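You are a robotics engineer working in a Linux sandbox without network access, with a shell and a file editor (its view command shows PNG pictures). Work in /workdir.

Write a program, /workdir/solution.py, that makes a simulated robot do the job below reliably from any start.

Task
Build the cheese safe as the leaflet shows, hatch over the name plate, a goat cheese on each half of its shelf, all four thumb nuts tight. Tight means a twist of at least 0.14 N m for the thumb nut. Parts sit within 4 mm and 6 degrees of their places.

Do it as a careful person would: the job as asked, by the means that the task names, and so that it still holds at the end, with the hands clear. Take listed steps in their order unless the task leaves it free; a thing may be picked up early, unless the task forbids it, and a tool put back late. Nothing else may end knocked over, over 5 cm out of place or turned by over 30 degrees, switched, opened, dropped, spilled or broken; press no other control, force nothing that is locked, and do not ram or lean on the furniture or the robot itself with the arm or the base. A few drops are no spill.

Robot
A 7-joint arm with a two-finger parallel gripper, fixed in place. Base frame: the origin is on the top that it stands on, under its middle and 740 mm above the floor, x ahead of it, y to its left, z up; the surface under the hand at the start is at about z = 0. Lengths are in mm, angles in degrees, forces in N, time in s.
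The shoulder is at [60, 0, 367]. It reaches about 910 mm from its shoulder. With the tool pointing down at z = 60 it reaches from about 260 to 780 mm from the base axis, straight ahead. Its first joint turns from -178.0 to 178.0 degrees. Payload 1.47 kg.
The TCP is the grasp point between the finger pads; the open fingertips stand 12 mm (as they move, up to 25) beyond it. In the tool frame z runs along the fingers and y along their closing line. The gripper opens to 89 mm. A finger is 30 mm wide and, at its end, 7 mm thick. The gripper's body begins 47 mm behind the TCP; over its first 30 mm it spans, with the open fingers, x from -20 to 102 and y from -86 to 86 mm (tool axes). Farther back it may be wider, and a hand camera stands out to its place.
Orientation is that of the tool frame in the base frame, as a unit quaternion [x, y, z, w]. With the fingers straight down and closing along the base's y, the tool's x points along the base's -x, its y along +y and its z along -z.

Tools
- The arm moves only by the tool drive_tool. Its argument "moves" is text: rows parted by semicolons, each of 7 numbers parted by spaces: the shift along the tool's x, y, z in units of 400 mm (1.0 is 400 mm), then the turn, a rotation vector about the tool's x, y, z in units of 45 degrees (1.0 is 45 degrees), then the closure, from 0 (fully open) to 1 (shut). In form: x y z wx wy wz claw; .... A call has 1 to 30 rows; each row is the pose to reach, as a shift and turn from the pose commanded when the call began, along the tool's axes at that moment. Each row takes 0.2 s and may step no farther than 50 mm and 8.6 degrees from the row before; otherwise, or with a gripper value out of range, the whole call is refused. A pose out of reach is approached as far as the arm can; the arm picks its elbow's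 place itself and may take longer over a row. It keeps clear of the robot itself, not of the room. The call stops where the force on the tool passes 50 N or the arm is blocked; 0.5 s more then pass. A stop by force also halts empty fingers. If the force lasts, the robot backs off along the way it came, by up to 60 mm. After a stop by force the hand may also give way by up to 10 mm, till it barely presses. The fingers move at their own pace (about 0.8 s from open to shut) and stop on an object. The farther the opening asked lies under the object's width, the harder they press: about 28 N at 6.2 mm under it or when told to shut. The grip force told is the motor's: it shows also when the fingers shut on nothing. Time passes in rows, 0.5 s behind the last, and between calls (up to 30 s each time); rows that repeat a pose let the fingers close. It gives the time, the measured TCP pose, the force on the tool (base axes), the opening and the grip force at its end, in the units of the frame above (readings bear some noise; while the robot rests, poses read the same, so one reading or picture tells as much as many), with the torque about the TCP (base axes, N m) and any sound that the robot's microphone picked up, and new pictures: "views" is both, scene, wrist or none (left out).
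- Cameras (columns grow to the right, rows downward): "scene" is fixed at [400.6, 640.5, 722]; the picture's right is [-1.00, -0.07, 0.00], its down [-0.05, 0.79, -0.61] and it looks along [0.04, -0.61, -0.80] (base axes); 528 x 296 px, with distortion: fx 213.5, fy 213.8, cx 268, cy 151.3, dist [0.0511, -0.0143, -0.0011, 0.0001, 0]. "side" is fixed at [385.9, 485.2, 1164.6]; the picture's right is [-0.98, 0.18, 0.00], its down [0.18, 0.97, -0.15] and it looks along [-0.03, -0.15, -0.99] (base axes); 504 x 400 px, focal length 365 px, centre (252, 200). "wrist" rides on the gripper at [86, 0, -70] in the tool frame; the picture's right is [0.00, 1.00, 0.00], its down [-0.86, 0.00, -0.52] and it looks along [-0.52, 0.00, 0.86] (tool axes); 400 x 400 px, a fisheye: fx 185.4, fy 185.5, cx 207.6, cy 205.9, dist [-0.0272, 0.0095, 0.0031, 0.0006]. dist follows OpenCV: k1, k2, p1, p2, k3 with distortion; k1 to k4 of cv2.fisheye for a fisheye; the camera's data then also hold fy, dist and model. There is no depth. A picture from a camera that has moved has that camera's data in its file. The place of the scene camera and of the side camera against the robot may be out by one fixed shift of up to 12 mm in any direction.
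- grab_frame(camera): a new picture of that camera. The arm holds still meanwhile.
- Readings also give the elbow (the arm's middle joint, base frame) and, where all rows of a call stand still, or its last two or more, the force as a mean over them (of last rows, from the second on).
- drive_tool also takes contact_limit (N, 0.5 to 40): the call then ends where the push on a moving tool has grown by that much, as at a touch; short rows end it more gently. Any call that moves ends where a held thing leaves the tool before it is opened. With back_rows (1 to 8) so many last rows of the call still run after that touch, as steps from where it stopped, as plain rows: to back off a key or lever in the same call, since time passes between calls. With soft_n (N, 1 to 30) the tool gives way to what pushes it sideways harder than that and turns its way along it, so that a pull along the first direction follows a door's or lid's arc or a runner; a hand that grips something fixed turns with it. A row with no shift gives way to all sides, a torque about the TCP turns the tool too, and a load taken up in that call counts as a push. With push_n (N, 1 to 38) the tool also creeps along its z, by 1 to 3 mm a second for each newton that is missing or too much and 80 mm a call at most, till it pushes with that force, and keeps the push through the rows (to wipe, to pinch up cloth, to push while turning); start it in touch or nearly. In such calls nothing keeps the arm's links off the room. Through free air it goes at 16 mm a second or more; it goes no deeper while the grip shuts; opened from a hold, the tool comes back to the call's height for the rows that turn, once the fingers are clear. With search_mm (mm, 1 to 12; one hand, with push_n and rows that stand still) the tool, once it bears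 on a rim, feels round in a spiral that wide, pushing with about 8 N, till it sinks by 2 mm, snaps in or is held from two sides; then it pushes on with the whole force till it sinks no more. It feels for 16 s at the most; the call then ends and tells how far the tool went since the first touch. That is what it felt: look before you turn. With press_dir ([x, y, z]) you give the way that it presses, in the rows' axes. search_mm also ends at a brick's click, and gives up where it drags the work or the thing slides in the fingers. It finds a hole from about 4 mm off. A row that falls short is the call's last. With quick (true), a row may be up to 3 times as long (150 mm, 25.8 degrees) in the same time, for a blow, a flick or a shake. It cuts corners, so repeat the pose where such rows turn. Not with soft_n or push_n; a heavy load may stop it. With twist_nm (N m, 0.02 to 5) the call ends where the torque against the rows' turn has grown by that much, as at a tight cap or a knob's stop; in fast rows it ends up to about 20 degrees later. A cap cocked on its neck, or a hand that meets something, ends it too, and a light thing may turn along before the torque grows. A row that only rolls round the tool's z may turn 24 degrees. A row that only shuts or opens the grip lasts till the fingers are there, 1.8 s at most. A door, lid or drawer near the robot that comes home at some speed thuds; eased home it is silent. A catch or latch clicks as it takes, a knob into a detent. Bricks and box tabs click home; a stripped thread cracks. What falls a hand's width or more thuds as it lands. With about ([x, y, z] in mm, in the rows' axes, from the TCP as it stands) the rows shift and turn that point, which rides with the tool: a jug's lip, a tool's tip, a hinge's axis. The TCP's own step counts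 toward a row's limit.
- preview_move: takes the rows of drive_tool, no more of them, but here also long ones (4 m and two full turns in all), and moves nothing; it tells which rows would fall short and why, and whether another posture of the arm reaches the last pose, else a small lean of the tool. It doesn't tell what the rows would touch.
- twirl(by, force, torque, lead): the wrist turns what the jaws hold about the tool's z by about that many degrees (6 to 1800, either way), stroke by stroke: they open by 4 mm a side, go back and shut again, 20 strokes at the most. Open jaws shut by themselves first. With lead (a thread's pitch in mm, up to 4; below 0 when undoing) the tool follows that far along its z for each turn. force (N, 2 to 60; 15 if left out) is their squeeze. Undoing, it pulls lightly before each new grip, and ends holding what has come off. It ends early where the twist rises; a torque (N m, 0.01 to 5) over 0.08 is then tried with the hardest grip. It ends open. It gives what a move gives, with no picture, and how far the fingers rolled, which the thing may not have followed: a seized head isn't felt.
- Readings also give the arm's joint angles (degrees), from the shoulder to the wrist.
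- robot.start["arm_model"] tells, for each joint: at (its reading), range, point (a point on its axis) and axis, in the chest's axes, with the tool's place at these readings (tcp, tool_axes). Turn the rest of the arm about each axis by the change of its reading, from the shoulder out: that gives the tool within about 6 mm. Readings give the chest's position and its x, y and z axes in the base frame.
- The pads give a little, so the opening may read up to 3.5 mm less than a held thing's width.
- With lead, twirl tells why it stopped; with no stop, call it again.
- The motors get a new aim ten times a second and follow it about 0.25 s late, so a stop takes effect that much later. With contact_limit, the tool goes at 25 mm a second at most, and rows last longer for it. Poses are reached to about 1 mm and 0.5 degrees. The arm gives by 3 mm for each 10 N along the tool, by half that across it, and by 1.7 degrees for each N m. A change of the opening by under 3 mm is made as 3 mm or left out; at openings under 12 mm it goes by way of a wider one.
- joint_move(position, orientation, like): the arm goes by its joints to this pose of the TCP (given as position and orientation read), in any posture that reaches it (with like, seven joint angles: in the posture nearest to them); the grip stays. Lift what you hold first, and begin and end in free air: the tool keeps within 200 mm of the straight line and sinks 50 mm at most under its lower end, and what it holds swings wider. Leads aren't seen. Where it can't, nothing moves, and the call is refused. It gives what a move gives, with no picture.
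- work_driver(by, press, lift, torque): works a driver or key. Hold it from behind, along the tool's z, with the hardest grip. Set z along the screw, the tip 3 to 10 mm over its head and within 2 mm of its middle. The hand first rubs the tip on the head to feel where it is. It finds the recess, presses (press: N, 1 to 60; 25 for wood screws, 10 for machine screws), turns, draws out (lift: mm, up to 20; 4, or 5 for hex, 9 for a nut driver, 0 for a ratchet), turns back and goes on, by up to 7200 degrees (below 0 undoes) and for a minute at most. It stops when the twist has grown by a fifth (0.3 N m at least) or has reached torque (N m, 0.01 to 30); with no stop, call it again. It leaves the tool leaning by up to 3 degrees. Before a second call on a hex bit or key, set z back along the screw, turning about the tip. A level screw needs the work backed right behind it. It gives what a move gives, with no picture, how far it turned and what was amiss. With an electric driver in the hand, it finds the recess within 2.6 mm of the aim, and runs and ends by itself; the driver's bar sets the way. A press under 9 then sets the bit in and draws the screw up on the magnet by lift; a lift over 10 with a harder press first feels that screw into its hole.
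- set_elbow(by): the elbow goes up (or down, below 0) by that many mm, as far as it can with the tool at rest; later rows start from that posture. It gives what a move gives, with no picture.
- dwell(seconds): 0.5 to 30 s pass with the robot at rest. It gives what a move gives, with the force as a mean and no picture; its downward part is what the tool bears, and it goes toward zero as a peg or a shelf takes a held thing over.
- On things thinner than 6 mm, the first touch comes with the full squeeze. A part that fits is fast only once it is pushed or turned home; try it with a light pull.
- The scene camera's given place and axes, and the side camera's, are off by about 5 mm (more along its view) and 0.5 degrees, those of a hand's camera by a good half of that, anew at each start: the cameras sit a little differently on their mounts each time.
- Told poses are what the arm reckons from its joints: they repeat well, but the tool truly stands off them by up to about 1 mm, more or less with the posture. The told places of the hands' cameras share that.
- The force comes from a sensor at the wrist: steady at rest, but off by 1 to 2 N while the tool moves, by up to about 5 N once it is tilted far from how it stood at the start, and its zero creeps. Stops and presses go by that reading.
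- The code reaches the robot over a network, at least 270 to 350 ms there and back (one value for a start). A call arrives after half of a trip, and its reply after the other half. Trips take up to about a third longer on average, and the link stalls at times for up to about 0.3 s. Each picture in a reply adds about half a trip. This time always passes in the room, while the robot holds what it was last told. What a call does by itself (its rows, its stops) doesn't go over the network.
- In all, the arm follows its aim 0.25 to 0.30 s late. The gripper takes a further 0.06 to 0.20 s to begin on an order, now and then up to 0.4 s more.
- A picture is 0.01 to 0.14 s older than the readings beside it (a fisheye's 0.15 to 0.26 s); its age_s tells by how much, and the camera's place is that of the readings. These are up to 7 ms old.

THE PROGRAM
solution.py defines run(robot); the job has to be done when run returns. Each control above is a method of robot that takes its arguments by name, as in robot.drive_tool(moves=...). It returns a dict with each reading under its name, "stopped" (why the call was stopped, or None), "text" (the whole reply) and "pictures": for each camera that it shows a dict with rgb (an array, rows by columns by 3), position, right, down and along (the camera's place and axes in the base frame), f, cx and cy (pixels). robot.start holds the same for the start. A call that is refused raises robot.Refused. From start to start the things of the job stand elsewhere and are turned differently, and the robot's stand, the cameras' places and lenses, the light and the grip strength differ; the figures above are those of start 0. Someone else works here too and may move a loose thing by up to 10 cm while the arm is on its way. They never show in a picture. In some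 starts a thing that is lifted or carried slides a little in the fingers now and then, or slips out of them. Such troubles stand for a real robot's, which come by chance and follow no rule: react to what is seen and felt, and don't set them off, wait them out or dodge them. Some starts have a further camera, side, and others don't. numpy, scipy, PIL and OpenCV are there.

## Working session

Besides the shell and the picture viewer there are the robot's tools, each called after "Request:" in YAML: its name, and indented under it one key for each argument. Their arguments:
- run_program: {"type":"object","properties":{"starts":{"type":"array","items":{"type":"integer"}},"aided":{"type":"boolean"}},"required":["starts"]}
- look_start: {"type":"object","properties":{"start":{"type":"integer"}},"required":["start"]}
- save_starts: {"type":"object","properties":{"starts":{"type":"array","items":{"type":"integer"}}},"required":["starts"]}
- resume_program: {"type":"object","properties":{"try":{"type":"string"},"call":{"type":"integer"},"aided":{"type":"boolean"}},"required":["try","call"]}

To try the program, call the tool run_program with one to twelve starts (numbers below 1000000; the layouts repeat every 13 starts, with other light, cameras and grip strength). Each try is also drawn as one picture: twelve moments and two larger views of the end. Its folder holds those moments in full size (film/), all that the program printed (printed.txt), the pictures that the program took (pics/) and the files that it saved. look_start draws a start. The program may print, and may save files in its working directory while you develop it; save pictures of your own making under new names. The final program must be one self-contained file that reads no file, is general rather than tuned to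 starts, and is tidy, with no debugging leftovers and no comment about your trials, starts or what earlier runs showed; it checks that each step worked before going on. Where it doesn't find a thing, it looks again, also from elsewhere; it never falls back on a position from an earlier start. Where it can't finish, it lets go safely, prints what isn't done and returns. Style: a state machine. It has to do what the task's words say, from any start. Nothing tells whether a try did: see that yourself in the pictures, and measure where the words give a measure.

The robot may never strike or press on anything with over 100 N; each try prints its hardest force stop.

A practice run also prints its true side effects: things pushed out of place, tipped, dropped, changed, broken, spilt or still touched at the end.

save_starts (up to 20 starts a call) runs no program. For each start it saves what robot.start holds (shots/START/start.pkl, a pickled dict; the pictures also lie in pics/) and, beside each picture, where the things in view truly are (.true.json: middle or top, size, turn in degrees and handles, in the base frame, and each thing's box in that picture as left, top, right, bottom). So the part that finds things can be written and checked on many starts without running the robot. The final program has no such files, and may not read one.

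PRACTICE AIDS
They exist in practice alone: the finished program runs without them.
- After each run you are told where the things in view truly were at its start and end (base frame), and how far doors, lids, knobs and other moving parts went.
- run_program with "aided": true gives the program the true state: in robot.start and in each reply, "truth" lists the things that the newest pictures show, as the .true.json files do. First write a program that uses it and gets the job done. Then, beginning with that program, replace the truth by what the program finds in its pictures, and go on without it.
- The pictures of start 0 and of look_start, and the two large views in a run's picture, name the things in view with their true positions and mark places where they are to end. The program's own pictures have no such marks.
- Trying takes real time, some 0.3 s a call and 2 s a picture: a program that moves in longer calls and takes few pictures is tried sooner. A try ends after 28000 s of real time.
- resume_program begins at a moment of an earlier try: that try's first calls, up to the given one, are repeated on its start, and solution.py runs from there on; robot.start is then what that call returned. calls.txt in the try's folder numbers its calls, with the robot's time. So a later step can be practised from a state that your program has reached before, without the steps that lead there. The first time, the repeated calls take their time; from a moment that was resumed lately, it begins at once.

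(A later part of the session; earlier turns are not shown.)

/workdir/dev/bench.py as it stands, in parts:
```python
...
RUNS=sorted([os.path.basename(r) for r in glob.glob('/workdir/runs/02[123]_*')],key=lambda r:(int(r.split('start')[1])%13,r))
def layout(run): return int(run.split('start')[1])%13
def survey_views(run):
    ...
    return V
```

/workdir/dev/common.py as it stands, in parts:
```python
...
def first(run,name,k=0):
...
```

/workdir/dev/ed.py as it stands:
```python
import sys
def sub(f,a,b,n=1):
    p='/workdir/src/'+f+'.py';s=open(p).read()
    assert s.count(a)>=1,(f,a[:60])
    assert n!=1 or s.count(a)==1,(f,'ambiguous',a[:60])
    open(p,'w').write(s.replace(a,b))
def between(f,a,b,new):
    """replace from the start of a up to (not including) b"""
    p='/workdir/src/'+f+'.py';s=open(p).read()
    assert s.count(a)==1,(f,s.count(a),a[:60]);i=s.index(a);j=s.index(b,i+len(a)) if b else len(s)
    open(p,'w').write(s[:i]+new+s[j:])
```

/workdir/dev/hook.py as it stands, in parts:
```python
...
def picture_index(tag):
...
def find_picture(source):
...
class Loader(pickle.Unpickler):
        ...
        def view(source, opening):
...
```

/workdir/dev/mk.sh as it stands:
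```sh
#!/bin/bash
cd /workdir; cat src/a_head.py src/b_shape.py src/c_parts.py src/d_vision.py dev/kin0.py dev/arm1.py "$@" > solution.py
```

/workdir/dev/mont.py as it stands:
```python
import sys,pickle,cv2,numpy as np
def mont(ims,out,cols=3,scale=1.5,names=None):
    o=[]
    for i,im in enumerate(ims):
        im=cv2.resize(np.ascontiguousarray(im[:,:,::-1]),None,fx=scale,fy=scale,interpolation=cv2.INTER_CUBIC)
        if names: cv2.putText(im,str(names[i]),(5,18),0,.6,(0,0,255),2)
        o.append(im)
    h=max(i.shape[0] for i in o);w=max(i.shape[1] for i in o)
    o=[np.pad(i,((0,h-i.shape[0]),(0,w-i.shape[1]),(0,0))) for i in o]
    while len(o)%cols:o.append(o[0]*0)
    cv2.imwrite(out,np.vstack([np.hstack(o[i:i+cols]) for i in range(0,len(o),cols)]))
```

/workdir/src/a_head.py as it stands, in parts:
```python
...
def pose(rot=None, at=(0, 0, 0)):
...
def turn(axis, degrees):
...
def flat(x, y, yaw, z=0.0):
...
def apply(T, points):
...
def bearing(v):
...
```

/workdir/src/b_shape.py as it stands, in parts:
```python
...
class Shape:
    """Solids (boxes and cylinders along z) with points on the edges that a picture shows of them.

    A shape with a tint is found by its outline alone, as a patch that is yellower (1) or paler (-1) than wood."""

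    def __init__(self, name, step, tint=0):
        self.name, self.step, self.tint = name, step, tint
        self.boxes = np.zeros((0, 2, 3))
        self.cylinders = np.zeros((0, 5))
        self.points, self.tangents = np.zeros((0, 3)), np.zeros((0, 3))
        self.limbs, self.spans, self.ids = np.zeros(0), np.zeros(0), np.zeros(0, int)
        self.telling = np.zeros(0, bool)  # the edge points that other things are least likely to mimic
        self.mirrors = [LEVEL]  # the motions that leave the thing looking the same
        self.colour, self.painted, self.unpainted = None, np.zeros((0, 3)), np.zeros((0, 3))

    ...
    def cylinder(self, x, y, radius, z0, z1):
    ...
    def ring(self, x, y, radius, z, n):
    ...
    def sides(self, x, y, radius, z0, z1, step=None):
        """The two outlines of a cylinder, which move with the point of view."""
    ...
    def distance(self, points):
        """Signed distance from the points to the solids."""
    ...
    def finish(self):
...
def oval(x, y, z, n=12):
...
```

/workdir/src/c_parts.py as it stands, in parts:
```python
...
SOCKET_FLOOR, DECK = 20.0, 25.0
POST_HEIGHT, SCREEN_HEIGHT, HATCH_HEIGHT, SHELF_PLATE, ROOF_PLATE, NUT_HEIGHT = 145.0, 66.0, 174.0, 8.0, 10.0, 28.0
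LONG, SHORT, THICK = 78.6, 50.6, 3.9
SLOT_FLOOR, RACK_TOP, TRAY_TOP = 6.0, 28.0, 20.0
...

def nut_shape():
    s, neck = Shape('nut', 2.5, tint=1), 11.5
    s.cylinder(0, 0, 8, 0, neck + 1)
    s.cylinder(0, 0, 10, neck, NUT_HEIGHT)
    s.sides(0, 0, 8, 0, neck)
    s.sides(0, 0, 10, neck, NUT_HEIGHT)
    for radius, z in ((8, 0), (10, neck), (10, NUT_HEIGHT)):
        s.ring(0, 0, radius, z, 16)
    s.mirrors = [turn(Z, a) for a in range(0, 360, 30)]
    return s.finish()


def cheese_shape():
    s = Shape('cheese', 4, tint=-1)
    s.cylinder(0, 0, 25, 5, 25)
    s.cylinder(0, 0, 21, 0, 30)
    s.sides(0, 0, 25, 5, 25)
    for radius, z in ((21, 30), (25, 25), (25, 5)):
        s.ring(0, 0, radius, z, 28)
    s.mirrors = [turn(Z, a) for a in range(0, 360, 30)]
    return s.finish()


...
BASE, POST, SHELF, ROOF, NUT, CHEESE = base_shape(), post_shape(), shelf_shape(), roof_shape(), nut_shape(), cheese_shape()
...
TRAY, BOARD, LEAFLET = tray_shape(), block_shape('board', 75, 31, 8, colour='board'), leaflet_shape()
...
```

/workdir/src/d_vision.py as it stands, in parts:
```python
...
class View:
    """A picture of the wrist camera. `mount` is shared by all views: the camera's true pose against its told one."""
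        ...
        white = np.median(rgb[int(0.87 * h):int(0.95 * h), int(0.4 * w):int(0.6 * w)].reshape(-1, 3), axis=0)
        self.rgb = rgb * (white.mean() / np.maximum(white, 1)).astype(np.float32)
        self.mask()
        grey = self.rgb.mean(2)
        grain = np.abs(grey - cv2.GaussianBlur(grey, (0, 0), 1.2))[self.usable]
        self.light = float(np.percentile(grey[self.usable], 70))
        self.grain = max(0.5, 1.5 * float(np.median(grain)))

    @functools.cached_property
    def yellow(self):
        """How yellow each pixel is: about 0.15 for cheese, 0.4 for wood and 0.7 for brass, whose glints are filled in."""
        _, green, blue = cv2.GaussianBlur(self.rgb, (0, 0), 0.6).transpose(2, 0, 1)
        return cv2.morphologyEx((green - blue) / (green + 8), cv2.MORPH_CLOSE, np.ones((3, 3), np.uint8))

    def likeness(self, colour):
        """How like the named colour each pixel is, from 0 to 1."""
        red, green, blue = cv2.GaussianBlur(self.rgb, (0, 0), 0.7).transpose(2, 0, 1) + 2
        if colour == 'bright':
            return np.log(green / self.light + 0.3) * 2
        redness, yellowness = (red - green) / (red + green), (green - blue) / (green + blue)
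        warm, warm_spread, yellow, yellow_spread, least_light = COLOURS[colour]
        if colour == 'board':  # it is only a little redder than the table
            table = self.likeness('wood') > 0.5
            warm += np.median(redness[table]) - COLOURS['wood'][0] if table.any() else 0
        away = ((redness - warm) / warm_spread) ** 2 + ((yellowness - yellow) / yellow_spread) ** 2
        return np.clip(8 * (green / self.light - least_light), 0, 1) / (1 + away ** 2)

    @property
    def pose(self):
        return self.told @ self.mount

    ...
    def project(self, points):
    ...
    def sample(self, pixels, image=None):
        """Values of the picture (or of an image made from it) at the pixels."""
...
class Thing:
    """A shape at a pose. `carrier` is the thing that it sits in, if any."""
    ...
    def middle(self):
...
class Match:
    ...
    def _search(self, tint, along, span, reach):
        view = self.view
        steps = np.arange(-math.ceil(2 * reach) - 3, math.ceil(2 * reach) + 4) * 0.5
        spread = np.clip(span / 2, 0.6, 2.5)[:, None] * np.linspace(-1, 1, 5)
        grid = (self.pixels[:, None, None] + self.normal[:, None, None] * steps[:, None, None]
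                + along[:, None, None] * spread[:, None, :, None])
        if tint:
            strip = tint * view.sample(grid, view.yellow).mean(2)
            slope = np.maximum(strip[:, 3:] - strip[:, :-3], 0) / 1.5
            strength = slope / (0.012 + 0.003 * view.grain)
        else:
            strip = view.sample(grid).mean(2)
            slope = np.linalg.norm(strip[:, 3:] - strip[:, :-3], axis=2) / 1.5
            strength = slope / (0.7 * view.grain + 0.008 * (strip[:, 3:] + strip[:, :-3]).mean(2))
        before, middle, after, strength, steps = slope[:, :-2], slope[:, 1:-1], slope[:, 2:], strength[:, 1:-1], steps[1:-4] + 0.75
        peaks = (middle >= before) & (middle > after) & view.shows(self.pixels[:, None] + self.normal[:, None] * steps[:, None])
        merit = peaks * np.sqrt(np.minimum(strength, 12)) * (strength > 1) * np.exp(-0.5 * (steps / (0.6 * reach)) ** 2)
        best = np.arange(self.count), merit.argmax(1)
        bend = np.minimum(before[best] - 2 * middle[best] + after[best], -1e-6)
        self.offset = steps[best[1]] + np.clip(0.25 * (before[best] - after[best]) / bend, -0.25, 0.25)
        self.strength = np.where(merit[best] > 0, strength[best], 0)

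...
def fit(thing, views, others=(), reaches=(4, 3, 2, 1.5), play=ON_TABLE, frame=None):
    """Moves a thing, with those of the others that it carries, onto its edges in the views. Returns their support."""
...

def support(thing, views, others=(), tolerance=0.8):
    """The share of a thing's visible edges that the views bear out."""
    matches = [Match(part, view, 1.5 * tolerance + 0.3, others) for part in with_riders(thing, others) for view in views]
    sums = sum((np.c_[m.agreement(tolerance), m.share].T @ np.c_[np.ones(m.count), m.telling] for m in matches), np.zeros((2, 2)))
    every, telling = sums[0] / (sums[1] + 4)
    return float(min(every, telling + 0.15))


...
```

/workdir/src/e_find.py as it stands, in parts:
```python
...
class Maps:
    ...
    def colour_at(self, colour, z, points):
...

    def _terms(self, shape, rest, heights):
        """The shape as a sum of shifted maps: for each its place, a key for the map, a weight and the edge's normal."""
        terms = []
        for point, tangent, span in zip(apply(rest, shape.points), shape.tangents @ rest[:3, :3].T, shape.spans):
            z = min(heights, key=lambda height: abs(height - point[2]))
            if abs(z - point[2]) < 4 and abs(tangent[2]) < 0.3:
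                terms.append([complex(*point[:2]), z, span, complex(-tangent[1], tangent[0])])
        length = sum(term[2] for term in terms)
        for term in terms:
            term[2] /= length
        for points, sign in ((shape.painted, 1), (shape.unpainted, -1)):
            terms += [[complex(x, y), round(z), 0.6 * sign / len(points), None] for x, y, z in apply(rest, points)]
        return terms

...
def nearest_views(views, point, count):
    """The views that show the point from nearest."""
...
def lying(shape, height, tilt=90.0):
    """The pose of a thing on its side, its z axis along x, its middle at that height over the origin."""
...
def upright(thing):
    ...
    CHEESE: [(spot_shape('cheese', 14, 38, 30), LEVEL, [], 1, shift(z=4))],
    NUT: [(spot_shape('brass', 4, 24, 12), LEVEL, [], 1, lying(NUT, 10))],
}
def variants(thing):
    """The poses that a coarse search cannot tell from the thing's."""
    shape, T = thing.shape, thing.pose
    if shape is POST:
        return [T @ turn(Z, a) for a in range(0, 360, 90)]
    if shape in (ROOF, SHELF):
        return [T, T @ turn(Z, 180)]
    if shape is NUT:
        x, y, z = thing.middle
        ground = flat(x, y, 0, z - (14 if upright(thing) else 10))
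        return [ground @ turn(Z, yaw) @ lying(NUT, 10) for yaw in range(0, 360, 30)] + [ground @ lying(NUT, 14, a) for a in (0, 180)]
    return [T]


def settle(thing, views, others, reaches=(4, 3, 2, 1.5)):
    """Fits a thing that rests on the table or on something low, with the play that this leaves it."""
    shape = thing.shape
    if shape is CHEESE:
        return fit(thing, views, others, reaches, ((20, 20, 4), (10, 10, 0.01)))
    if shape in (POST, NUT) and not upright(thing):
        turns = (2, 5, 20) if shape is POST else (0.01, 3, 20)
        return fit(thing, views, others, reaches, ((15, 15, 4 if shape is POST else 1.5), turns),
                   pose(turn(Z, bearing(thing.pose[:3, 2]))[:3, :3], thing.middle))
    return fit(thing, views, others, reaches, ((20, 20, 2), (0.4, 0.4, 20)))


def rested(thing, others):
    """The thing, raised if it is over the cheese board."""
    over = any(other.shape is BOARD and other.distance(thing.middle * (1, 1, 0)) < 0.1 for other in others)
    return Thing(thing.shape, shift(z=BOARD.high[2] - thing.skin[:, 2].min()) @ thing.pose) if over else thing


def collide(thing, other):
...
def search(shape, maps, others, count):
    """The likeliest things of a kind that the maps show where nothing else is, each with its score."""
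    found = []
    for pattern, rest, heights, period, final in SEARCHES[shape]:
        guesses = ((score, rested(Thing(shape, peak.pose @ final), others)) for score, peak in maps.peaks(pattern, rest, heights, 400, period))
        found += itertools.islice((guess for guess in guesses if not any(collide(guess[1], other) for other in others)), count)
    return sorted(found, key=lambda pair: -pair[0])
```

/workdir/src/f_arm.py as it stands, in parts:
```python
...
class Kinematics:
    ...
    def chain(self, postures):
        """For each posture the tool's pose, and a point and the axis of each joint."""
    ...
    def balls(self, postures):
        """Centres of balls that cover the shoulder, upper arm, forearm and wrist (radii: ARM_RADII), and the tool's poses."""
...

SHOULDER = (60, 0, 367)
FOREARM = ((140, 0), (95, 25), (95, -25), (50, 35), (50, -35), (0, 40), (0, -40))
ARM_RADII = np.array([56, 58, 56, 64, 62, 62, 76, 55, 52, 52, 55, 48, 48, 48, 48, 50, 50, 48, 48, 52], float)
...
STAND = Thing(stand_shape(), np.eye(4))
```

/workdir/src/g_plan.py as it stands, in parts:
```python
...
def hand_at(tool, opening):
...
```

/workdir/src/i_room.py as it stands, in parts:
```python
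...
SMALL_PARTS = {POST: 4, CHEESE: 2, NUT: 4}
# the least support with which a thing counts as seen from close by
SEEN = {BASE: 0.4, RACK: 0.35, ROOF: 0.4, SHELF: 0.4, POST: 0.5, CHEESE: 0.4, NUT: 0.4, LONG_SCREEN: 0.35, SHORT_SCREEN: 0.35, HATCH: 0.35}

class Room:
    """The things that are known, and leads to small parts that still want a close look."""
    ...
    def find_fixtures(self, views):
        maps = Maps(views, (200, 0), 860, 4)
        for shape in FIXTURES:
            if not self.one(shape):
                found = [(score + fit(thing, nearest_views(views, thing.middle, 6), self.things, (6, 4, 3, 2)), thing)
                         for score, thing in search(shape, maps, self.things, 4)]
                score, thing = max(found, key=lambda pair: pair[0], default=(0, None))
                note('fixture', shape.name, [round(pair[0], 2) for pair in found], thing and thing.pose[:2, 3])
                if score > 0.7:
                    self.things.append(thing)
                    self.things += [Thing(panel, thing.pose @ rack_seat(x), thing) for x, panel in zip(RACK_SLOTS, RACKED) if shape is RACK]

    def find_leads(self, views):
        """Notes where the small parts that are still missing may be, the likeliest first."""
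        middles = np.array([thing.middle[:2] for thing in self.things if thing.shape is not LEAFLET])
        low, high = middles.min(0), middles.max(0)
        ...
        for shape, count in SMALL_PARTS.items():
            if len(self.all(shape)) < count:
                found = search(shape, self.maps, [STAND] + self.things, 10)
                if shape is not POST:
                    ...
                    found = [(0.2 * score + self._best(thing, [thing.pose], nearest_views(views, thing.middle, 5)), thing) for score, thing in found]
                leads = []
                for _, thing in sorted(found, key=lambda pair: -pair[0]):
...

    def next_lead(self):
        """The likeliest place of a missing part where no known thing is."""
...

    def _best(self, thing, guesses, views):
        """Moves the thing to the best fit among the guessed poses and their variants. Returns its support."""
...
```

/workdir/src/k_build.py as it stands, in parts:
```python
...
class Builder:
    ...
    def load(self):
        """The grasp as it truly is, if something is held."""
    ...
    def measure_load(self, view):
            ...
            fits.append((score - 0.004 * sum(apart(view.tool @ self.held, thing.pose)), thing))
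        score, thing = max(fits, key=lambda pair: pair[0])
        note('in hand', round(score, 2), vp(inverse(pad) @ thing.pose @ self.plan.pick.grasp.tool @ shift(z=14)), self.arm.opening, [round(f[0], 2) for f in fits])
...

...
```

```bash
cd /workdir; cat > dev/t59.py <<'E'
exec(open('/workdir/dev/common.py').read())
np.set_printoptions(precision=0,suppress=True,linewidth=200)
K=first('023_start41','INSPECT').arm.kinematics
def sig(Q):
    tools,points,axes=K.chain(Q);J=np.concatenate([np.cross(axes,tools[:,None,:3,3]-points)/300,axes],2)
    return np.linalg.svd(J,compute_uv=False)[:,-1]
R=[]
for r in sorted(glob.glob('/workdir/runs/02[13]_*')):
    L=pickle.load(open(r+'/log.pkl','rb'))[0];last=None;seen=set()
    for c,n,kw,d in L:
        if n=='joint_move' and last is not None:
            a=np.array(last['joint angles']);b=np.array(kw['like']);key=tuple(np.round(np.r_[a,b]/5))
            if key not in seen:
                seen.add(key);s=sig(np.linspace(a,b,9));B,T=K.balls(np.linspace(a,b,9))
                near=min(hand_at(t,60).distance(bb[:4]).min() for t,bb in zip(T,B))
                R.append((s[-1],s.min(),near,r[-7:],c,'REFUSED' if isinstance(d,str) else 'ok',a,b))
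        if isinstance(d,dict) and 'joint angles' in d: last=d
print(len(R))
f=lambda x:print('%.3f %.3f %.0f'%x[:3],*x[3:])
for x in sorted(R,key=lambda x:x[0])[:12]: f(x)
print()
for x in sorted(R,key=lambda x:x[2])[:8]: f(x)
print()
for x in R:
    if x[5]!='ok' and x[3][-2:] in('42','48','50','44','41'): f(x)
E
python dev/t59.py | cut -c1-150; grep -A12 "refused" runs/023_start48/trace.txt | head -8
```

```text
2882
0.006 0.006 251 start44 135 ok [-11.  -2.   5. 146.  35.  18. -45.] [ 13. -16.  -1. 156.  93. -10. -56.]
0.013 0.013 330 start40 66 ok [  75.    6.   16.  116.   47.   28. -104.] [  81.  -12.  -20.  137.   98.  -12. -120.]
0.015 0.011 265 start44 215 REFUSED [-102.  -24.    8.  134. -123.  -32.  -58.] [-66. -21.   4. 132. -90.  -9. -14.]
0.018 0.018 109 start45 120 ok [ 84. -11. -75. 160. 153. -25.   3.] [  65.   -1. -100.  142.  158.    6.  -29.]
0.019 0.019 194 start45 115 ok [ 44.  -5. -45. 154.  62. -12.  72.] [ 57.  -6. -57. 160.  95. -13.  48.]
0.022 0.022 464 start48 130 ok [-41.  15. -14. 110.  22.  15.  66.] [-38.  -4. -29. 113.  74.  -9.  35.]
0.030 0.018 264 start45 114 ok [ 38. -14. -35. 147.  98.  13.  58.] [ 44.  -5. -44. 154.  63. -12.  72.]
0.032 0.032 598 start49 934 ok [-56.  64.  -2.  54.  11.  54. 130.] [-58.  76.  -0.  28.   0.  76. 122.]
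0.033 0.033 598 start49 936 ok [-57.  75.  -4.  31.   4.  74. 121.] [-58.  76.   0.  29.  -0.  76.  32.]
0.036 0.036 564 start41 422 REFUSED [  19.   58.    4.   40.   -3.   82. -128.] [ 12.  45.   1.  29.  -2.  71. -76.]
0.036 0.036 355 start45 64 ok [ 76.  10.  17. 115.  50.  31. -92.] [ 75.  -6. -13. 135. 105.  -6. -96.]
0.036 0.036 564 start41 414 ok [  20.   58.    2.   42.   -2.   81. -128.] [ 12.  44.   1.  29.  -2.  71. -76.]

0.274 0.268 72 start39 68 ok [  82.  -27.  -41.  159.  155.  -44. -117.] [ 86. -35. -38. 154. 151. -35. -94.]
0.267 0.267 73 start39 66 ok [  90.  -43.  -28.  158.  145.  -34. -108.] [  81.  -27.  -41.  159.  156.  -44. -119.]
0.130 0.130 76 start45 771 ok [ 62. -33. -57. 154. 154. -50.  -4.] [ 88. -18. -75. 162. 140. -28. -10.]
0.250 0.250 76 start40 68 ok [  84.  -31.  -55.  158.  148.  -52. -135.] [  88.  -29.  -54.  156.  148.  -47. -149.]
0.259 0.009 76 start40 67 ok [  82.  -13.  -22.  138.   93.  -12. -115.] [  83.  -30.  -54.  158.  149.  -52. -135.]
0.270 0.260 76 start45 770 ok [ 52. -14. -41. 134. 160. -54. -57.] [ 62. -34. -57. 154. 153. -50.  -4.]
0.094 0.094 77 start46 134 ok [ -56.  -20.   57.  149. -153.  -50.   -4.] [ -15.   -3.   56.  128. -167.  -29.  -37.]
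0.203 0.128 77 start46 133 ok [ -73.  -14.   67.  150. -159.  -38.    7.] [ -57.  -19.   58.  148. -154.  -50.   -4.]

0.036 0.036 564 start41 422 REFUSED [  19.   58.    4.   40.   -3.   82. -128.] [ 12.  45.   1.  29.  -2.  71. -76.]
0.508 0.508 155 start42 233 REFUSED [-68. -17.  -2. 136.   6. 102. 118.] [-73. -41.  -0. 147.   0.  75. 106.]
0.110 0.021 265 start44 209 REFUSED [-102.  -24.    8.  134. -123.  -32.  -58.] [-93. -17.   5. 128. -81.   5. -35.]
0.109 0.022 265 start44 211 REFUSED [-102.  -24.    8.  134. -123.  -32.  -58.] [-93. -17.   5. 127. -81.   5. -34.]
0.015 0.011 265 start44 215 REFUSED [-102.  -24.    8.  134. -123.  -32.  -58.] [-66. -21.   4. 132. -90.  -9. -14.]
0.498 0.498 163 start48 150 REFUSED [-90. -40.  -3. 145.   8.  93.  28.] [-69. -22.  -2. 130.  10.  88.  32.]
0.250 0.234 435 start48 843 REFUSED [ 63.  -1.  44.  88. -12.  81.  99.] [ 44. -26.  46.  84.  10.  87.  85.]
0.076 0.014 219 start50 539 REFUSED [-22.  -8. -26. 173.  20.  15. -26.] [-17.   9. -17. 165.  48. -19. -83.]
0.103 0.016 220 start50 541 REFUSED [-22.  -8. -26. 173.  20.  15. -26.] [-14.  14. -19. 166.  60. -26. -92.]
carry: a move was refused: it found no way there; nothing moved
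RECOVER call 150 t 270 cpu 43
CARRY call 151 t 272 cpu 43
  [154] in hand 0.84 (-0.13 -0.34 0.26 -0.24 0.11 -0.48) 30 (0.84 0.56 0.84 0.58 0.55 0.48 0.41 0.43 0.47)
  [154] carrier 0.81 (0.15 0.12 -0.09 0.04 0 -0.02)
  [156] in hand 0.84 (0 -0.33 0.17 -0.22 -0 -0.58) 30 (0.84 0.67 0.84 0.58 0.55 0.55 0.46 0.63 0.49)
  [156] carrier 0.82 (-0.34 -0.11 0.24 -0.03 0.01 0.01)
INSERT call 157 t 281 cpu 44
```

```bash
cd /workdir; cat > dev/t60.py <<'E'
# samples of nut refinds: (run, call, old score, position, views)
exec(open('/workdir/dev/bench.py').read())
import re
S=[]
for run in RUNS:
    if run.startswith('022'): continue
    tag=glob.glob('/workdir/runs/%s/tag_*'%run)[0].split('tag_')[1];I=sorted(picture_index(tag));op=pickle.load(open('/workdir/runs/%s/log.pkl'%run,'rb'))[1]
    try: mount=first(run,'INSPECT').arm.mount
    except Exception as e: print(run,e); continue
    for l in open('/workdir/runs/%s/trace.txt'%run):
        m=re.match(r'\s+\[(\d+)\] refind nut (\S+) \((.*?)\)',l)
        if m:
            c=int(m.group(1));p=np.array([float(x) for x in m.group(3).split()])
            cs=[k for k in I if k<=c][-2:]
            S.append((run,c,float(m.group(2)),p,[(find_picture((tag,k)),op[k]) for k in cs],mount))
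pickle.dump(S,open('/tmp/nuts.pkl','wb'));print(len(S))
ims=[];lab=[]
for i,(run,c,s,p,P,mount) in enumerate(S):
    v=View(*P[-1],mount);u=v.project(p);r=int(185*30/np.linalg.norm(v.eye-p))+1
    ims.append(cv2.resize(np.clip(cv2.getRectSubPix(v.rgb,(2*r,2*r),tuple(u.astype(float)))*150/v.light,0,255).astype(np.uint8),(96,96),interpolation=cv2.INTER_CUBIC));lab.append('%d %.2f'%(i,s))
mont(ims,'/workdir/v/a.png',16,1,lab)
E
python dev/t60.py
```

```text
129
```

View /workdir/v/a.png

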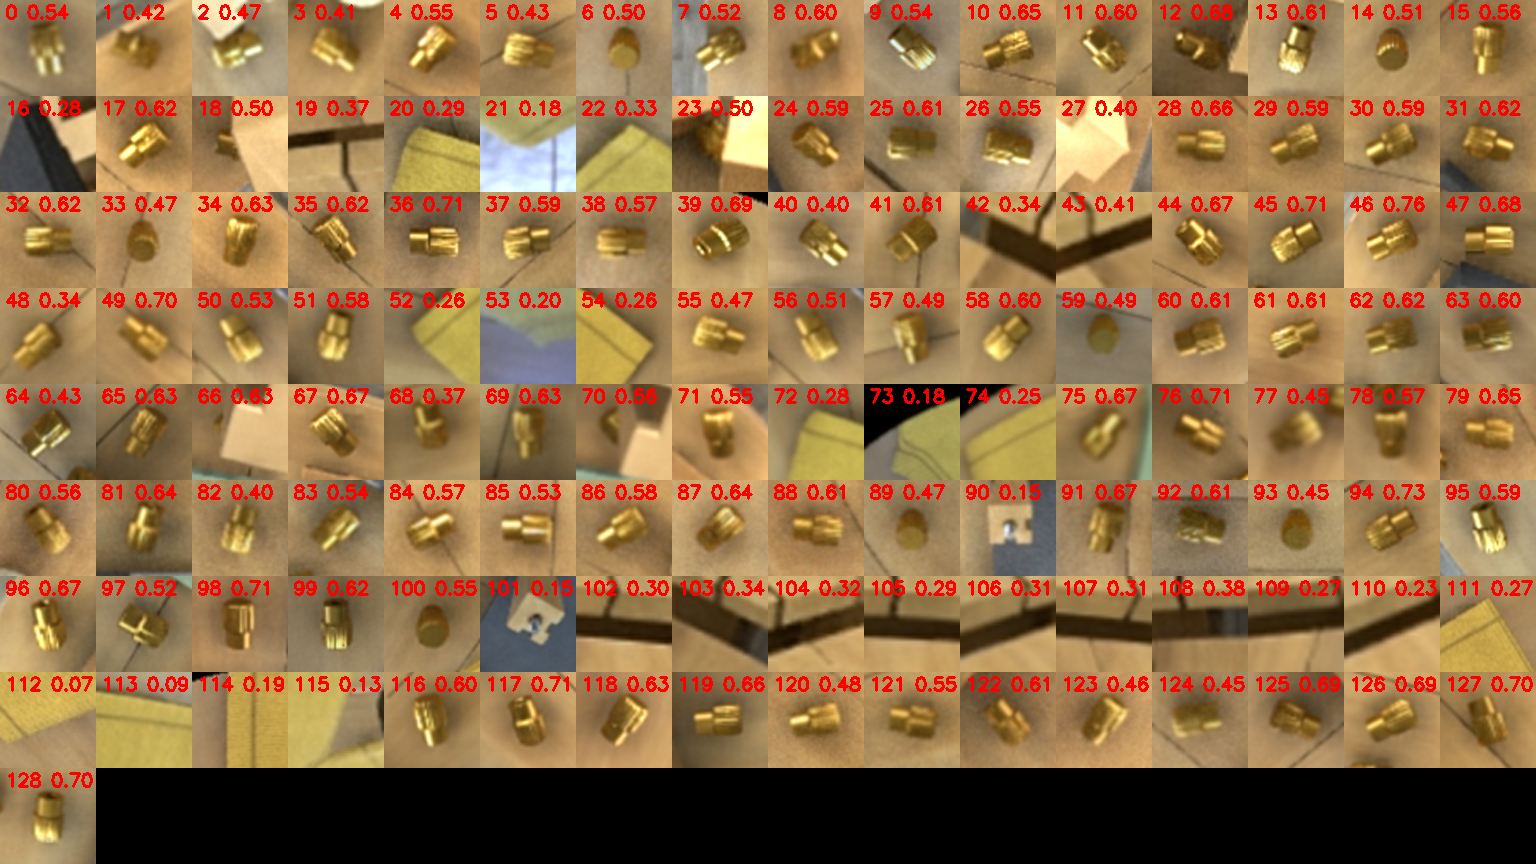

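```bash
cd /workdir; cat > dev/t61.py <<'E'
exec(open('/workdir/dev/common.py').read())
def note(*a): pass
S=pickle.load(open('/tmp/nuts.pkl','rb'))
FALSE=[16,19,20,21,22,42,43,52,53,54,72,73,74,90]+list(range(101,116));OCC=[18,23,27,66,70];UP=[6,14,33,59,89,93,100]
V=[[View(*p,s[5]) for p in s[4]] for s in S]
def shape(rn,rh,neck,H,ch):
    s=Shape('nut',2.5,tint=1)
    s.cylinder(0,0,rn,0,neck+1);s.cylinder(0,0,rh,neck,H-ch);s.cylinder(0,0,rh-ch,neck,H)
    s.sides(0,0,rn,0,neck);s.sides(0,0,rh,neck,H-ch)
    for r,z in ((rn,0),(rh,neck),(rh,H-ch))+(((rh-ch,H),) if ch else ()): s.ring(0,0,r,z,16)
    return s.finish()
def setmap(k,th):
    for vs in V:
        for v in vs:
            _,g,b=cv2.GaussianBlur(v.rgb,(0,0),0.6).transpose(2,0,1)
            y=(g-b)/(g+8)
            if k:
                top=g/cv2.medianBlur(np.clip(g,1,255).astype(np.uint8),31).clip(8)
                y=np.maximum(y,np.minimum(y+k*np.clip(top-th,0,None),0.6))
            v.yellow=cv2.morphologyEx(y.astype(np.float32),cv2.MORPH_CLOSE,np.ones((3,3),np.uint8))
if __name__=='__main__' and len(sys.argv)>1:
  if not os.path.exists('/tmp/nutposes.pkl'):
    setmap(1,1.2);P=[]
    for s,vs in zip(S,V):
        r=Room();t=Thing(NUT,flat(*s[3][:2],0)@lying(NUT,10));r._best(t,[t.pose],vs);P.append(t.pose)
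    pickle.dump(P,open('/tmp/nutposes.pkl','wb'))
  P=pickle.load(open('/tmp/nutposes.pkl','rb'));T=[i for i in range(len(S)) if i not in FALSE+OCC]
  print('up',[i for i in T if abs(P[i][2,2])>.8])
  def ev(dims,tag):
    global NUT
    NUT=shape(*dims);o=[];z=[]
    for i in range(len(S)):
        t=Thing(NUT,P[i]);settle(t,V[i],[],(3,2,1.5));o.append([support(t,V[i],(),tol) for tol in (.8,1.3)]);z.append(t.middle[2])
    o=np.array(o);z=np.array(z)
    print(tag,dims,'true mean',o[T].mean(0),'low',np.sort(o[T,1])[:5],'up',o[UP].mean(0),'false',np.sort(o[FALSE,1])[-3:],'z',np.median(z[T]).round(2),z[T][z[T]<12].std().round(2),z[UP],flush=True)
  for k,th in ((0,0),(1,1.2),(2,1.3),(.6,1.1)): setmap(k,th);ev((8,10,11.5,28,0),(k,th))
  setmap(1,1.2)
  for d in ((7.5,9.5,11.5,28,0),(7.5,9.5,11.5,28,1),(7.5,9.2,11.5,27.5,0),(7,9.5,11.5,28,1),(8,9.5,11.5,28,1),(7.5,9.7,12.5,28,1.5),(7.5,9.5,10.5,28,1),(7.5,9.5,11.5,27,0)): ev(d,'')
E
time python dev/t61.py 1
```

```text
up [6, 14, 33, 59, 89, 93, 100]
(0, 0) (8, 10, 11.5, 28, 0) true mean [0.59 0.68] low [0.38 0.44 0.47 0.5  0.51] up [0.48 0.64] false [0.44 0.45 0.47] z 9.88 0.96 [16.05 14.92 15.01 14.24 15.18 13.08 13.92]
(1, 1.2) (8, 10, 11.5, 28, 0) true mean [0.65 0.74] low [0.4  0.42 0.5  0.6  0.6 ] up [0.48 0.64] false [0.44 0.45 0.47] z 9.46 0.98 [16.04 14.94 15.01 14.24 15.18 13.08 13.92]
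(2, 1.3) (8, 10, 11.5, 28, 0) true mean [0.64 0.74] low [0.39 0.42 0.5  0.6  0.6 ] up [0.48 0.64] false [0.44 0.45 0.47] z 9.46 1.01 [16.04 14.92 15.01 14.24 15.18 13.08 13.92]
(0.6, 1.1) (8, 10, 11.5, 28, 0) true mean [0.65 0.74] low [0.4  0.42 0.49 0.6  0.6 ] up [0.48 0.64] false [0.43 0.44 0.47] z 9.54 0.93 [16.03 14.94 15.01 14.2  15.18 13.08 13.92]
 (7.5, 9.5, 11.5, 28, 0) true mean [0.67 0.76] low [0.4  0.44 0.52 0.66 0.66] up [0.62 0.75] false [0.45 0.46 0.5 ] z 9.73 0.92 [15.46 13.15 14.35 14.98 14.68 14.02 12.92]
 (7.5, 9.5, 11.5, 28, 1) true mean [0.68 0.77] low [0.4  0.41 0.45 0.67 0.68] up [0.67 0.79] false [0.44 0.44 0.48] z 9.87 0.87 [15.34 14.02 14.05 15.28 14.48 14.26 13.67]
 (7.5, 9.2, 11.5, 27.5, 0) true mean [0.68 0.77] low [0.4  0.41 0.51 0.66 0.66] up [0.67 0.78] false [0.45 0.47 0.51] z 10.0 0.87 [14.93 13.41 14.22 15.29 14.79 14.61 13.49]
 (7, 9.5, 11.5, 28, 1) true mean [0.66 0.75] low [0.41 0.41 0.44 0.64 0.66] up [0.69 0.8 ] false [0.44 0.45 0.46] z 9.98 0.84 [14.57 13.72 13.31 15.89 14.2  15.12 13.36]
 (8, 9.5, 11.5, 28, 1) true mean [0.69 0.78] low [0.39 0.4  0.46 0.67 0.68] up [0.64 0.77] false [0.44 0.44 0.46] z 9.84 0.84 [15.34 14.43 14.59 14.29 14.84 13.17 14.06]
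 (7.5, 9.7, 12.5, 28, 1.5) true mean [0.68 0.77] low [0.39 0.42 0.45 0.66 0.66] up [0.66 0.78] false [0.42 0.42 0.47] z 9.98 0.83 [15.85 14.84 14.17 15.28 14.9  14.82 14.  ]
 (7.5, 9.5, 10.5, 28, 1) true mean [0.68 0.77] low [0.4  0.42 0.46 0.67 0.67] up [0.68 0.79] false [0.43 0.44 0.47] z 9.85 0.88 [15.07 14.4  13.85 15.04 14.61 14.17 13.79]
 (7.5, 9.5, 11.5, 27, 0) true mean [0.68 0.77] low [0.39 0.42 0.53 0.66 0.67] up [0.67 0.78] false [0.44 0.44 0.49] z 9.95 0.88 [14.61 12.97 13.55 15.78 14.59 14.76 13.  ]
real	0m44.512s
user	0m44.448s
sys	0m0.252s
```

```bash
cd /workdir; cp -r src /tmp/src_023; python - <<'E'
exec(open('dev/ed.py').read())
between('c_parts','def nut_shape','def cheese_shape','''def nut_shape():
    s, neck, rim = Shape('nut', 2.5, 'brassy'), 11.5, NUT_HEIGHT - 1
    for radius, z0, z1 in ((7.8, 0, neck + 1), (NUT_RADIUS, neck, rim), (NUT_RADIUS - 1, neck, NUT_HEIGHT)):
        s.cylinder(0, 0, radius, z0, z1)
    s.sides(0, 0, 7.8, 0, neck)
    s.sides(0, 0, NUT_RADIUS, neck, rim)
    for radius, z in ((7.8, 0), (NUT_RADIUS, neck), (NUT_RADIUS, rim), (NUT_RADIUS - 1, NUT_HEIGHT)):
        s.ring(0, 0, radius, z, 16)
    s.mirrors = [turn(Z, a) for a in range(0, 360, 30)]
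    return s.finish()


''')
sub('c_parts',"Shape('cheese', 4, tint=-1)","Shape('cheese', 4, 'pale')")
sub('c_parts',"SHELF_PLATE, ROOF_PLATE, NUT_HEIGHT = 145.0, 66.0, 174.0, 8.0, 10.0, 28.0\n","SHELF_PLATE, ROOF_PLATE = 145.0, 66.0, 174.0, 8.0, 10.0\nNUT_HEIGHT, NUT_RADIUS = 28.0, 9.5\n")
sub('b_shape','A shape with a tint is found by its outline alone, as a patch that is yellower (1) or paler (-1) than wood."""','A shape with a tint is found by its outline alone, as a patch that stands out in that image of a view."""')
sub('b_shape','step, tint=0)','step, tint=None)')
between('d_vision','''    @functools.cached_property
    def yellow''','    def likeness','''    @functools.cached_property
    def pale(self):
        """An image in which cheese is about 0.25 above wood."""
        _, green, blue = cv2.GaussianBlur(self.rgb, (0, 0), 0.6).transpose(2, 0, 1)
        return -cv2.morphologyEx((green - blue) / (green + 8), cv2.MORPH_CLOSE, np.ones((3, 3), np.uint8))

    @functools.cached_property
    def brassy(self):
        """An image in which brass, with its glints, is about 0.3 above wood."""
        _, green, blue = cv2.GaussianBlur(self.rgb, (0, 0), 0.6).transpose(2, 0, 1)
        yellow = (green - blue) / (green + 8)
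        glint = np.maximum(green / cv2.medianBlur(green.clip(8, 255).astype(np.uint8), 31) - 1.2, 0)
        return cv2.morphologyEx(np.maximum(yellow, np.minimum(yellow + glint, 0.6)), cv2.MORPH_CLOSE, np.ones((3, 3), np.uint8))

''')
sub('d_vision',"strip = tint * view.sample(grid, view.yellow).mean(2)","strip = view.sample(grid, getattr(view, tint)).mean(2)")
sub('d_vision','''def support(thing, views, others=(), tolerance=0.8):
    """The share of a thing's visible edges that the views bear out."""
''','''def support(thing, views, others=(), tolerance=0.8):
    """The share of a thing's visible edges that the views bear out."""
    tolerance += 0.5 * bool(thing.shape.tint)
''')
sub('e_find',"LEVEL, [], 1, lying(NUT, 10))]","LEVEL, [], 1, lying(NUT, NUT_RADIUS))]")
between('e_find','''        x, y, z = thing.middle
''','    return [T]\n','''        x, y, z = thing.middle
        z -= NUT_HEIGHT / 2 if upright(thing) else NUT_RADIUS
        ground = flat(x, y, 0, z if z > 5 else 0)
        return ([ground @ turn(Z, yaw) @ lying(NUT, NUT_RADIUS) for yaw in range(0, 360, 30)]
                + [ground @ lying(NUT, NUT_HEIGHT / 2, tilt) for tilt in (0, 180)])
''')
between('e_find','''    if shape in (POST, NUT) and not upright''','def rested','''    if shape in (POST, NUT) and not upright(thing):
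        play = ((15, 15, 4), (2, 5, 20)) if shape is POST else ((15, 15, 0.5), (0.01, 1, 20))
        return fit(thing, views, others, reaches, play, pose(turn(Z, bearing(thing.pose[:3, 2]))[:3, :3], thing.middle))
    return fit(thing, views, others, reaches, ((15, 15, 0.5), (0.1, 0.1, 0.01)) if shape is NUT else ((20, 20, 2), (0.4, 0.4, 20)))


''')
sub('i_room','CHEESE: 0.4, NUT: 0.4,','CHEESE: 0.5, NUT: 0.55,')
between('i_room','''                found = [(score + fit(thing, nearest''','''                score, thing = max''','''                found = [(score + fit(thing, nearest_views(views, thing.middle, 6), self.things, (6, 4, 3, 2)) + maps.paint_score(thing), thing)
                         for score, thing in search(shape, maps, self.things, 6)]
''')
sub('e_find','''    def _terms(self''','''    def paint_score(self, thing):
        """How much more of a thing's colour there is on it than beside it."""
        shape = thing.shape
        return sum(sign * np.mean([self.colour_at(shape.colour, round(point[2], -1), point) for point in apply(thing.pose, points)])
                   for points, sign in ((shape.painted, 1), (shape.unpainted, -1)) if len(points))

    def _terms(self''')
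E
cat /tmp/a0.txt /tmp/a1.txt | grep -v "leaflet\|board" | awk '{s=$4+$5+$6; t=$11+$12+$13; if(!($3 in lo)||s<lo[$3])lo[$3]=s; if(t>hi[$3])hi[$3]=t; if(!($3 in m)||s-t<m[$3])m[$3]=s-t} END{for(k in lo)print k,lo[k],hi[k],m[k]}'; grep "rack" /tmp/a0.txt | head -2; grep tray /tmp/a?.txt | awk '$4+$5<1.1' | cut -c1-130
```

```text
shelf 1.08 0.72 0.49
base 1.76 1.2 0.78
roof 2.51 1.59 1.09
rack 2.16 2.13 0.17
tray 0.94 1.07 0.14
0 022_start26 rack 0.84 0.70 0.62 (49 373 178) | 0.70 0.49 0.57 (88 372 -1) | 0.68 0.45 0.61 (129 371 -1)
1 022_start27 rack 0.89 0.77 0.75 (310 275 134) | 0.77 0.52 0.75 (339 246 -45) | 0.74 0.46 0.77 (366 219 -45)
/tmp/a0.txt:0 022_start26 tray 0.27 0.71 0.00 (79 194 0) | 0.22 0.20 0.00 (589 -663 0) | 0.23 0.19 0.00 (566 -663 0)
/tmp/a0.txt:6 023_start45 tray 0.29 0.67 0.00 (234 213 130) | 0.23 0.31 0.00 (764 38 132) | 0.22 0.29 0.00 (165 -665 46)
/tmp/a1.txt:0 023_start39 tray 0.27 0.73 0.00 (80 194 0) | 0.22 0.44 0.00 (218 -666 0) | 0.22 0.20 0.00 (593 -662 1)
/tmp/a1.txt:6 022_start32 tray 0.27 0.67 0.00 (234 212 130) | 0.24 0.30 0.00 (763 39 132) | 0.21 0.27 0.00 (715 90 133)
```

```bash
cd /workdir; python - <<'E'
exec(open('dev/ed.py').read())
between('i_room','''                found = search(shape, self.maps, [STAND]''','''                leads = []''','''                found = [(self._promise(thing, score, views), thing) for score, thing in search(shape, self.maps, [STAND] + self.things, 10)]
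''')
sub('i_room','''    def next_lead(self):''','''    def _promise(self, thing, score, views):
        """How likely a thing is that the maps suggest with that score. Its pose is bettered on the way."""
        if thing.shape is CHEESE:
            return score * (0.2 + self.maps.colour_at('wood', 0, thing.middle + oval(40, 40, 0)).mean())
        return 0.2 * score + self._best(thing, [thing.pose], nearest_views(views, thing.middle, 5 if thing.shape is POST else 3))

    def next_lead(self):''')
sub('e_find','''        found += itertools.islice((guess for guess in guesses if not any(collide(guess[1], other) for other in others)), count)''',
'''        found += itertools.islice((guess for guess in guesses if (shape is LEAFLET or math.dist(guess[1].middle[:2], SHOULDER[:2]) < REACH)
                                   and not any(collide(guess[1], other) for other in others)), count)''')
sub('f_arm','''SHOULDER = (60, 0, 367)
''','''SHOULDER, REACH = (60, 0, 367), 880.0
''')
E
cat > dev/t62.py <<'E'
exec(open('/workdir/dev/bench.py').read())
def note(*a):
    if a[0]=='leads': OUT[a[1]]=a[2]
k=int(sys.argv[1])
for run in RUNS[k::2]:
    V=survey_views(run);OUT={};r=Room();t0=time.process_time();r.find_fixtures(V);t1=time.process_time();r.find_leads(V)
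    for n in ('nut','cheese','post'): print(layout(run),run[-2:],n,' '.join('%.2f(%d %d)'%(s,*p[:2]) for s,p in OUT[n][:SMALL_PARTS[globals()[n.upper()]]+2]),'%.0f %.0f'%(t1-t0,time.process_time()-t1) if n=='nut' else '',flush=True)
E
(OMP_NUM_THREADS=1 python dev/t62.py 0 > /tmp/a0.txt 2>&1 &  OMP_NUM_THREADS=1 timeout 570 python dev/t62.py 1 > /tmp/a1.txt 2>&1; wait); cat /tmp/a0.txt /tmp/a1.txt | grep "nut\|Error" | sort -k1,1n
```

```text
0 26 nut 0.82(296 490) 0.74(565 340) 0.71(410 343) 0.78(282 422) 0.19(416 -403) 0.42(454 -393) 14 16
0 39 nut 0.82(297 489) 0.80(568 341) 0.77(411 343) 0.77(284 423) 0.37(458 -396) 0.24(418 -410) 14 16
1 27 nut 0.80(415 57) 0.81(687 1) 0.79(471 20) 0.49(763 -493) 0.69(167 20) 0.30(-108 -181) 14 15
1 40 nut 0.79(414 57) 0.81(684 1) 0.84(469 19) 0.68(167 21) 0.54(759 -490) 0.27(-105 -179) 14 15
2 28 nut 0.78(448 138) 0.67(615 19) 0.60(573 158) 0.64(586 224) 0.20(-91 -156) 0.20(-16 -530) 13 16
2 41 nut 0.79(448 138) 0.78(615 19) 0.78(587 224) 0.05(-79 -514) 0.70(573 158) 0.20(-71 -168) 13 16
2 t2 nut 0.84(448 137) 0.83(615 19) 0.06(-79 -516) 0.75(573 158) 0.77(586 223) 0.27(3 -511) 14 16
3 29 nut 0.84(458 270) 0.79(196 60) 0.74(501 29) 0.69(387 134) 0.51(776 -476) 0.24(-44 -482) 14 16
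3 42 nut 0.78(388 137) 0.81(459 272) 0.77(502 30) 0.79(196 62) 0.45(766 -485) 0.21(-119 -119) 13 14
4 30 nut 0.83(474 391) 0.72(650 325) 0.78(411 465) 0.74(468 337) 0.25(579 -360) 0.22(135 -367) 13 14
4 43 nut 0.84(413 465) 0.81(651 324) 0.85(477 390) 0.86(471 337) 0.29(578 -361) 0.23(143 -362) 12 15
5 31 nut 0.80(520 -21) 0.85(462 -239) 0.88(352 -200) 0.78(383 -250) 0.28(-302 -429) 0.13(-326 -388) 13 15
5 44 nut 0.85(461 -239) 0.82(383 -250) 0.83(520 -22) 0.91(353 -200) 0.27(-308 -425) 0.13(-324 -383) 13 14
6 32 nut 0.73(507 171) 0.69(563 73) 0.71(604 200) 0.74(236 -8) 0.37(171 -474) 0.29(-40 -179) 12 14
6 45 nut 0.69(507 171) 0.67(564 74) 0.69(605 200) 0.79(237 -8) 0.37(165 -480) 0.28(-39 -180) 12 14
7 33 nut 0.82(521 62) 0.76(630 163) 0.74(677 -69) 0.79(489 117) 0.05(-53 -557) 0.19(-42 -200) 12 13
7 46 nut 0.85(521 60) 0.66(630 163) 0.76(489 115) 0.75(676 -71) 0.05(-54 -559) 0.20(-47 -199) 12 13
8 34 nut 0.77(502 156) 0.78(531 114) 0.81(705 116) 0.05(-12 -493) 0.69(551 -65) 0.22(195 -484) 12 15
8 47 nut 0.72(504 155) 0.73(532 114) 0.77(705 116) 0.05(-15 -489) 0.75(553 -66) 0.30(-1 -216) 13 16
8 t8 nut 0.84(503 158) 0.82(532 114) 0.81(706 115) 0.77(551 -64) 0.05(-11 -493) 0.21(204 -493) 12 14
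9 35 nut 0.84(455 -337) 0.79(519 -288) 0.84(406 -333) 0.82(405 -481) 0.25(-266 -485) 0.03(-258 -435) 13 16
9 48 nut 0.81(457 -335) 0.79(519 -287) 0.81(408 -332) 0.72(407 -479) 0.18(-255 -487) 0.03(-257 -439) 13 15
10 36 nut 0.79(283 105) 0.81(335 461) 0.82(234 468) 0.83(591 145) 0.26(518 -437) 0.22(206 -411) 13 16
10 49 nut 0.79(282 106) 0.86(233 469) 0.75(334 461) 0.80(590 146) 0.25(511 -421) 0.23(207 -432) 13 16
11 11 nut 0.76(591 -122) 0.79(545 83) 0.74(621 154) 0.82(468 135) 0.05(-51 -570) 0.22(-67 -195) 14 15
11 37 nut 0.74(547 83) 0.73(590 -121) 0.82(469 135) 0.74(620 155) 0.05(-57 -571) 0.22(-42 -190) 13 14
11 50 nut 0.49(591 -119) 0.65(620 156) 0.68(470 134) 0.05(-54 -569) 0.58(547 83) 0.15(-55 -190) 14 16
12 12 nut 0.85(454 186) 0.70(546 102) 0.76(512 73) 0.79(601 -76) 0.05(-99 -528) 0.21(-107 -158) 14 16
```

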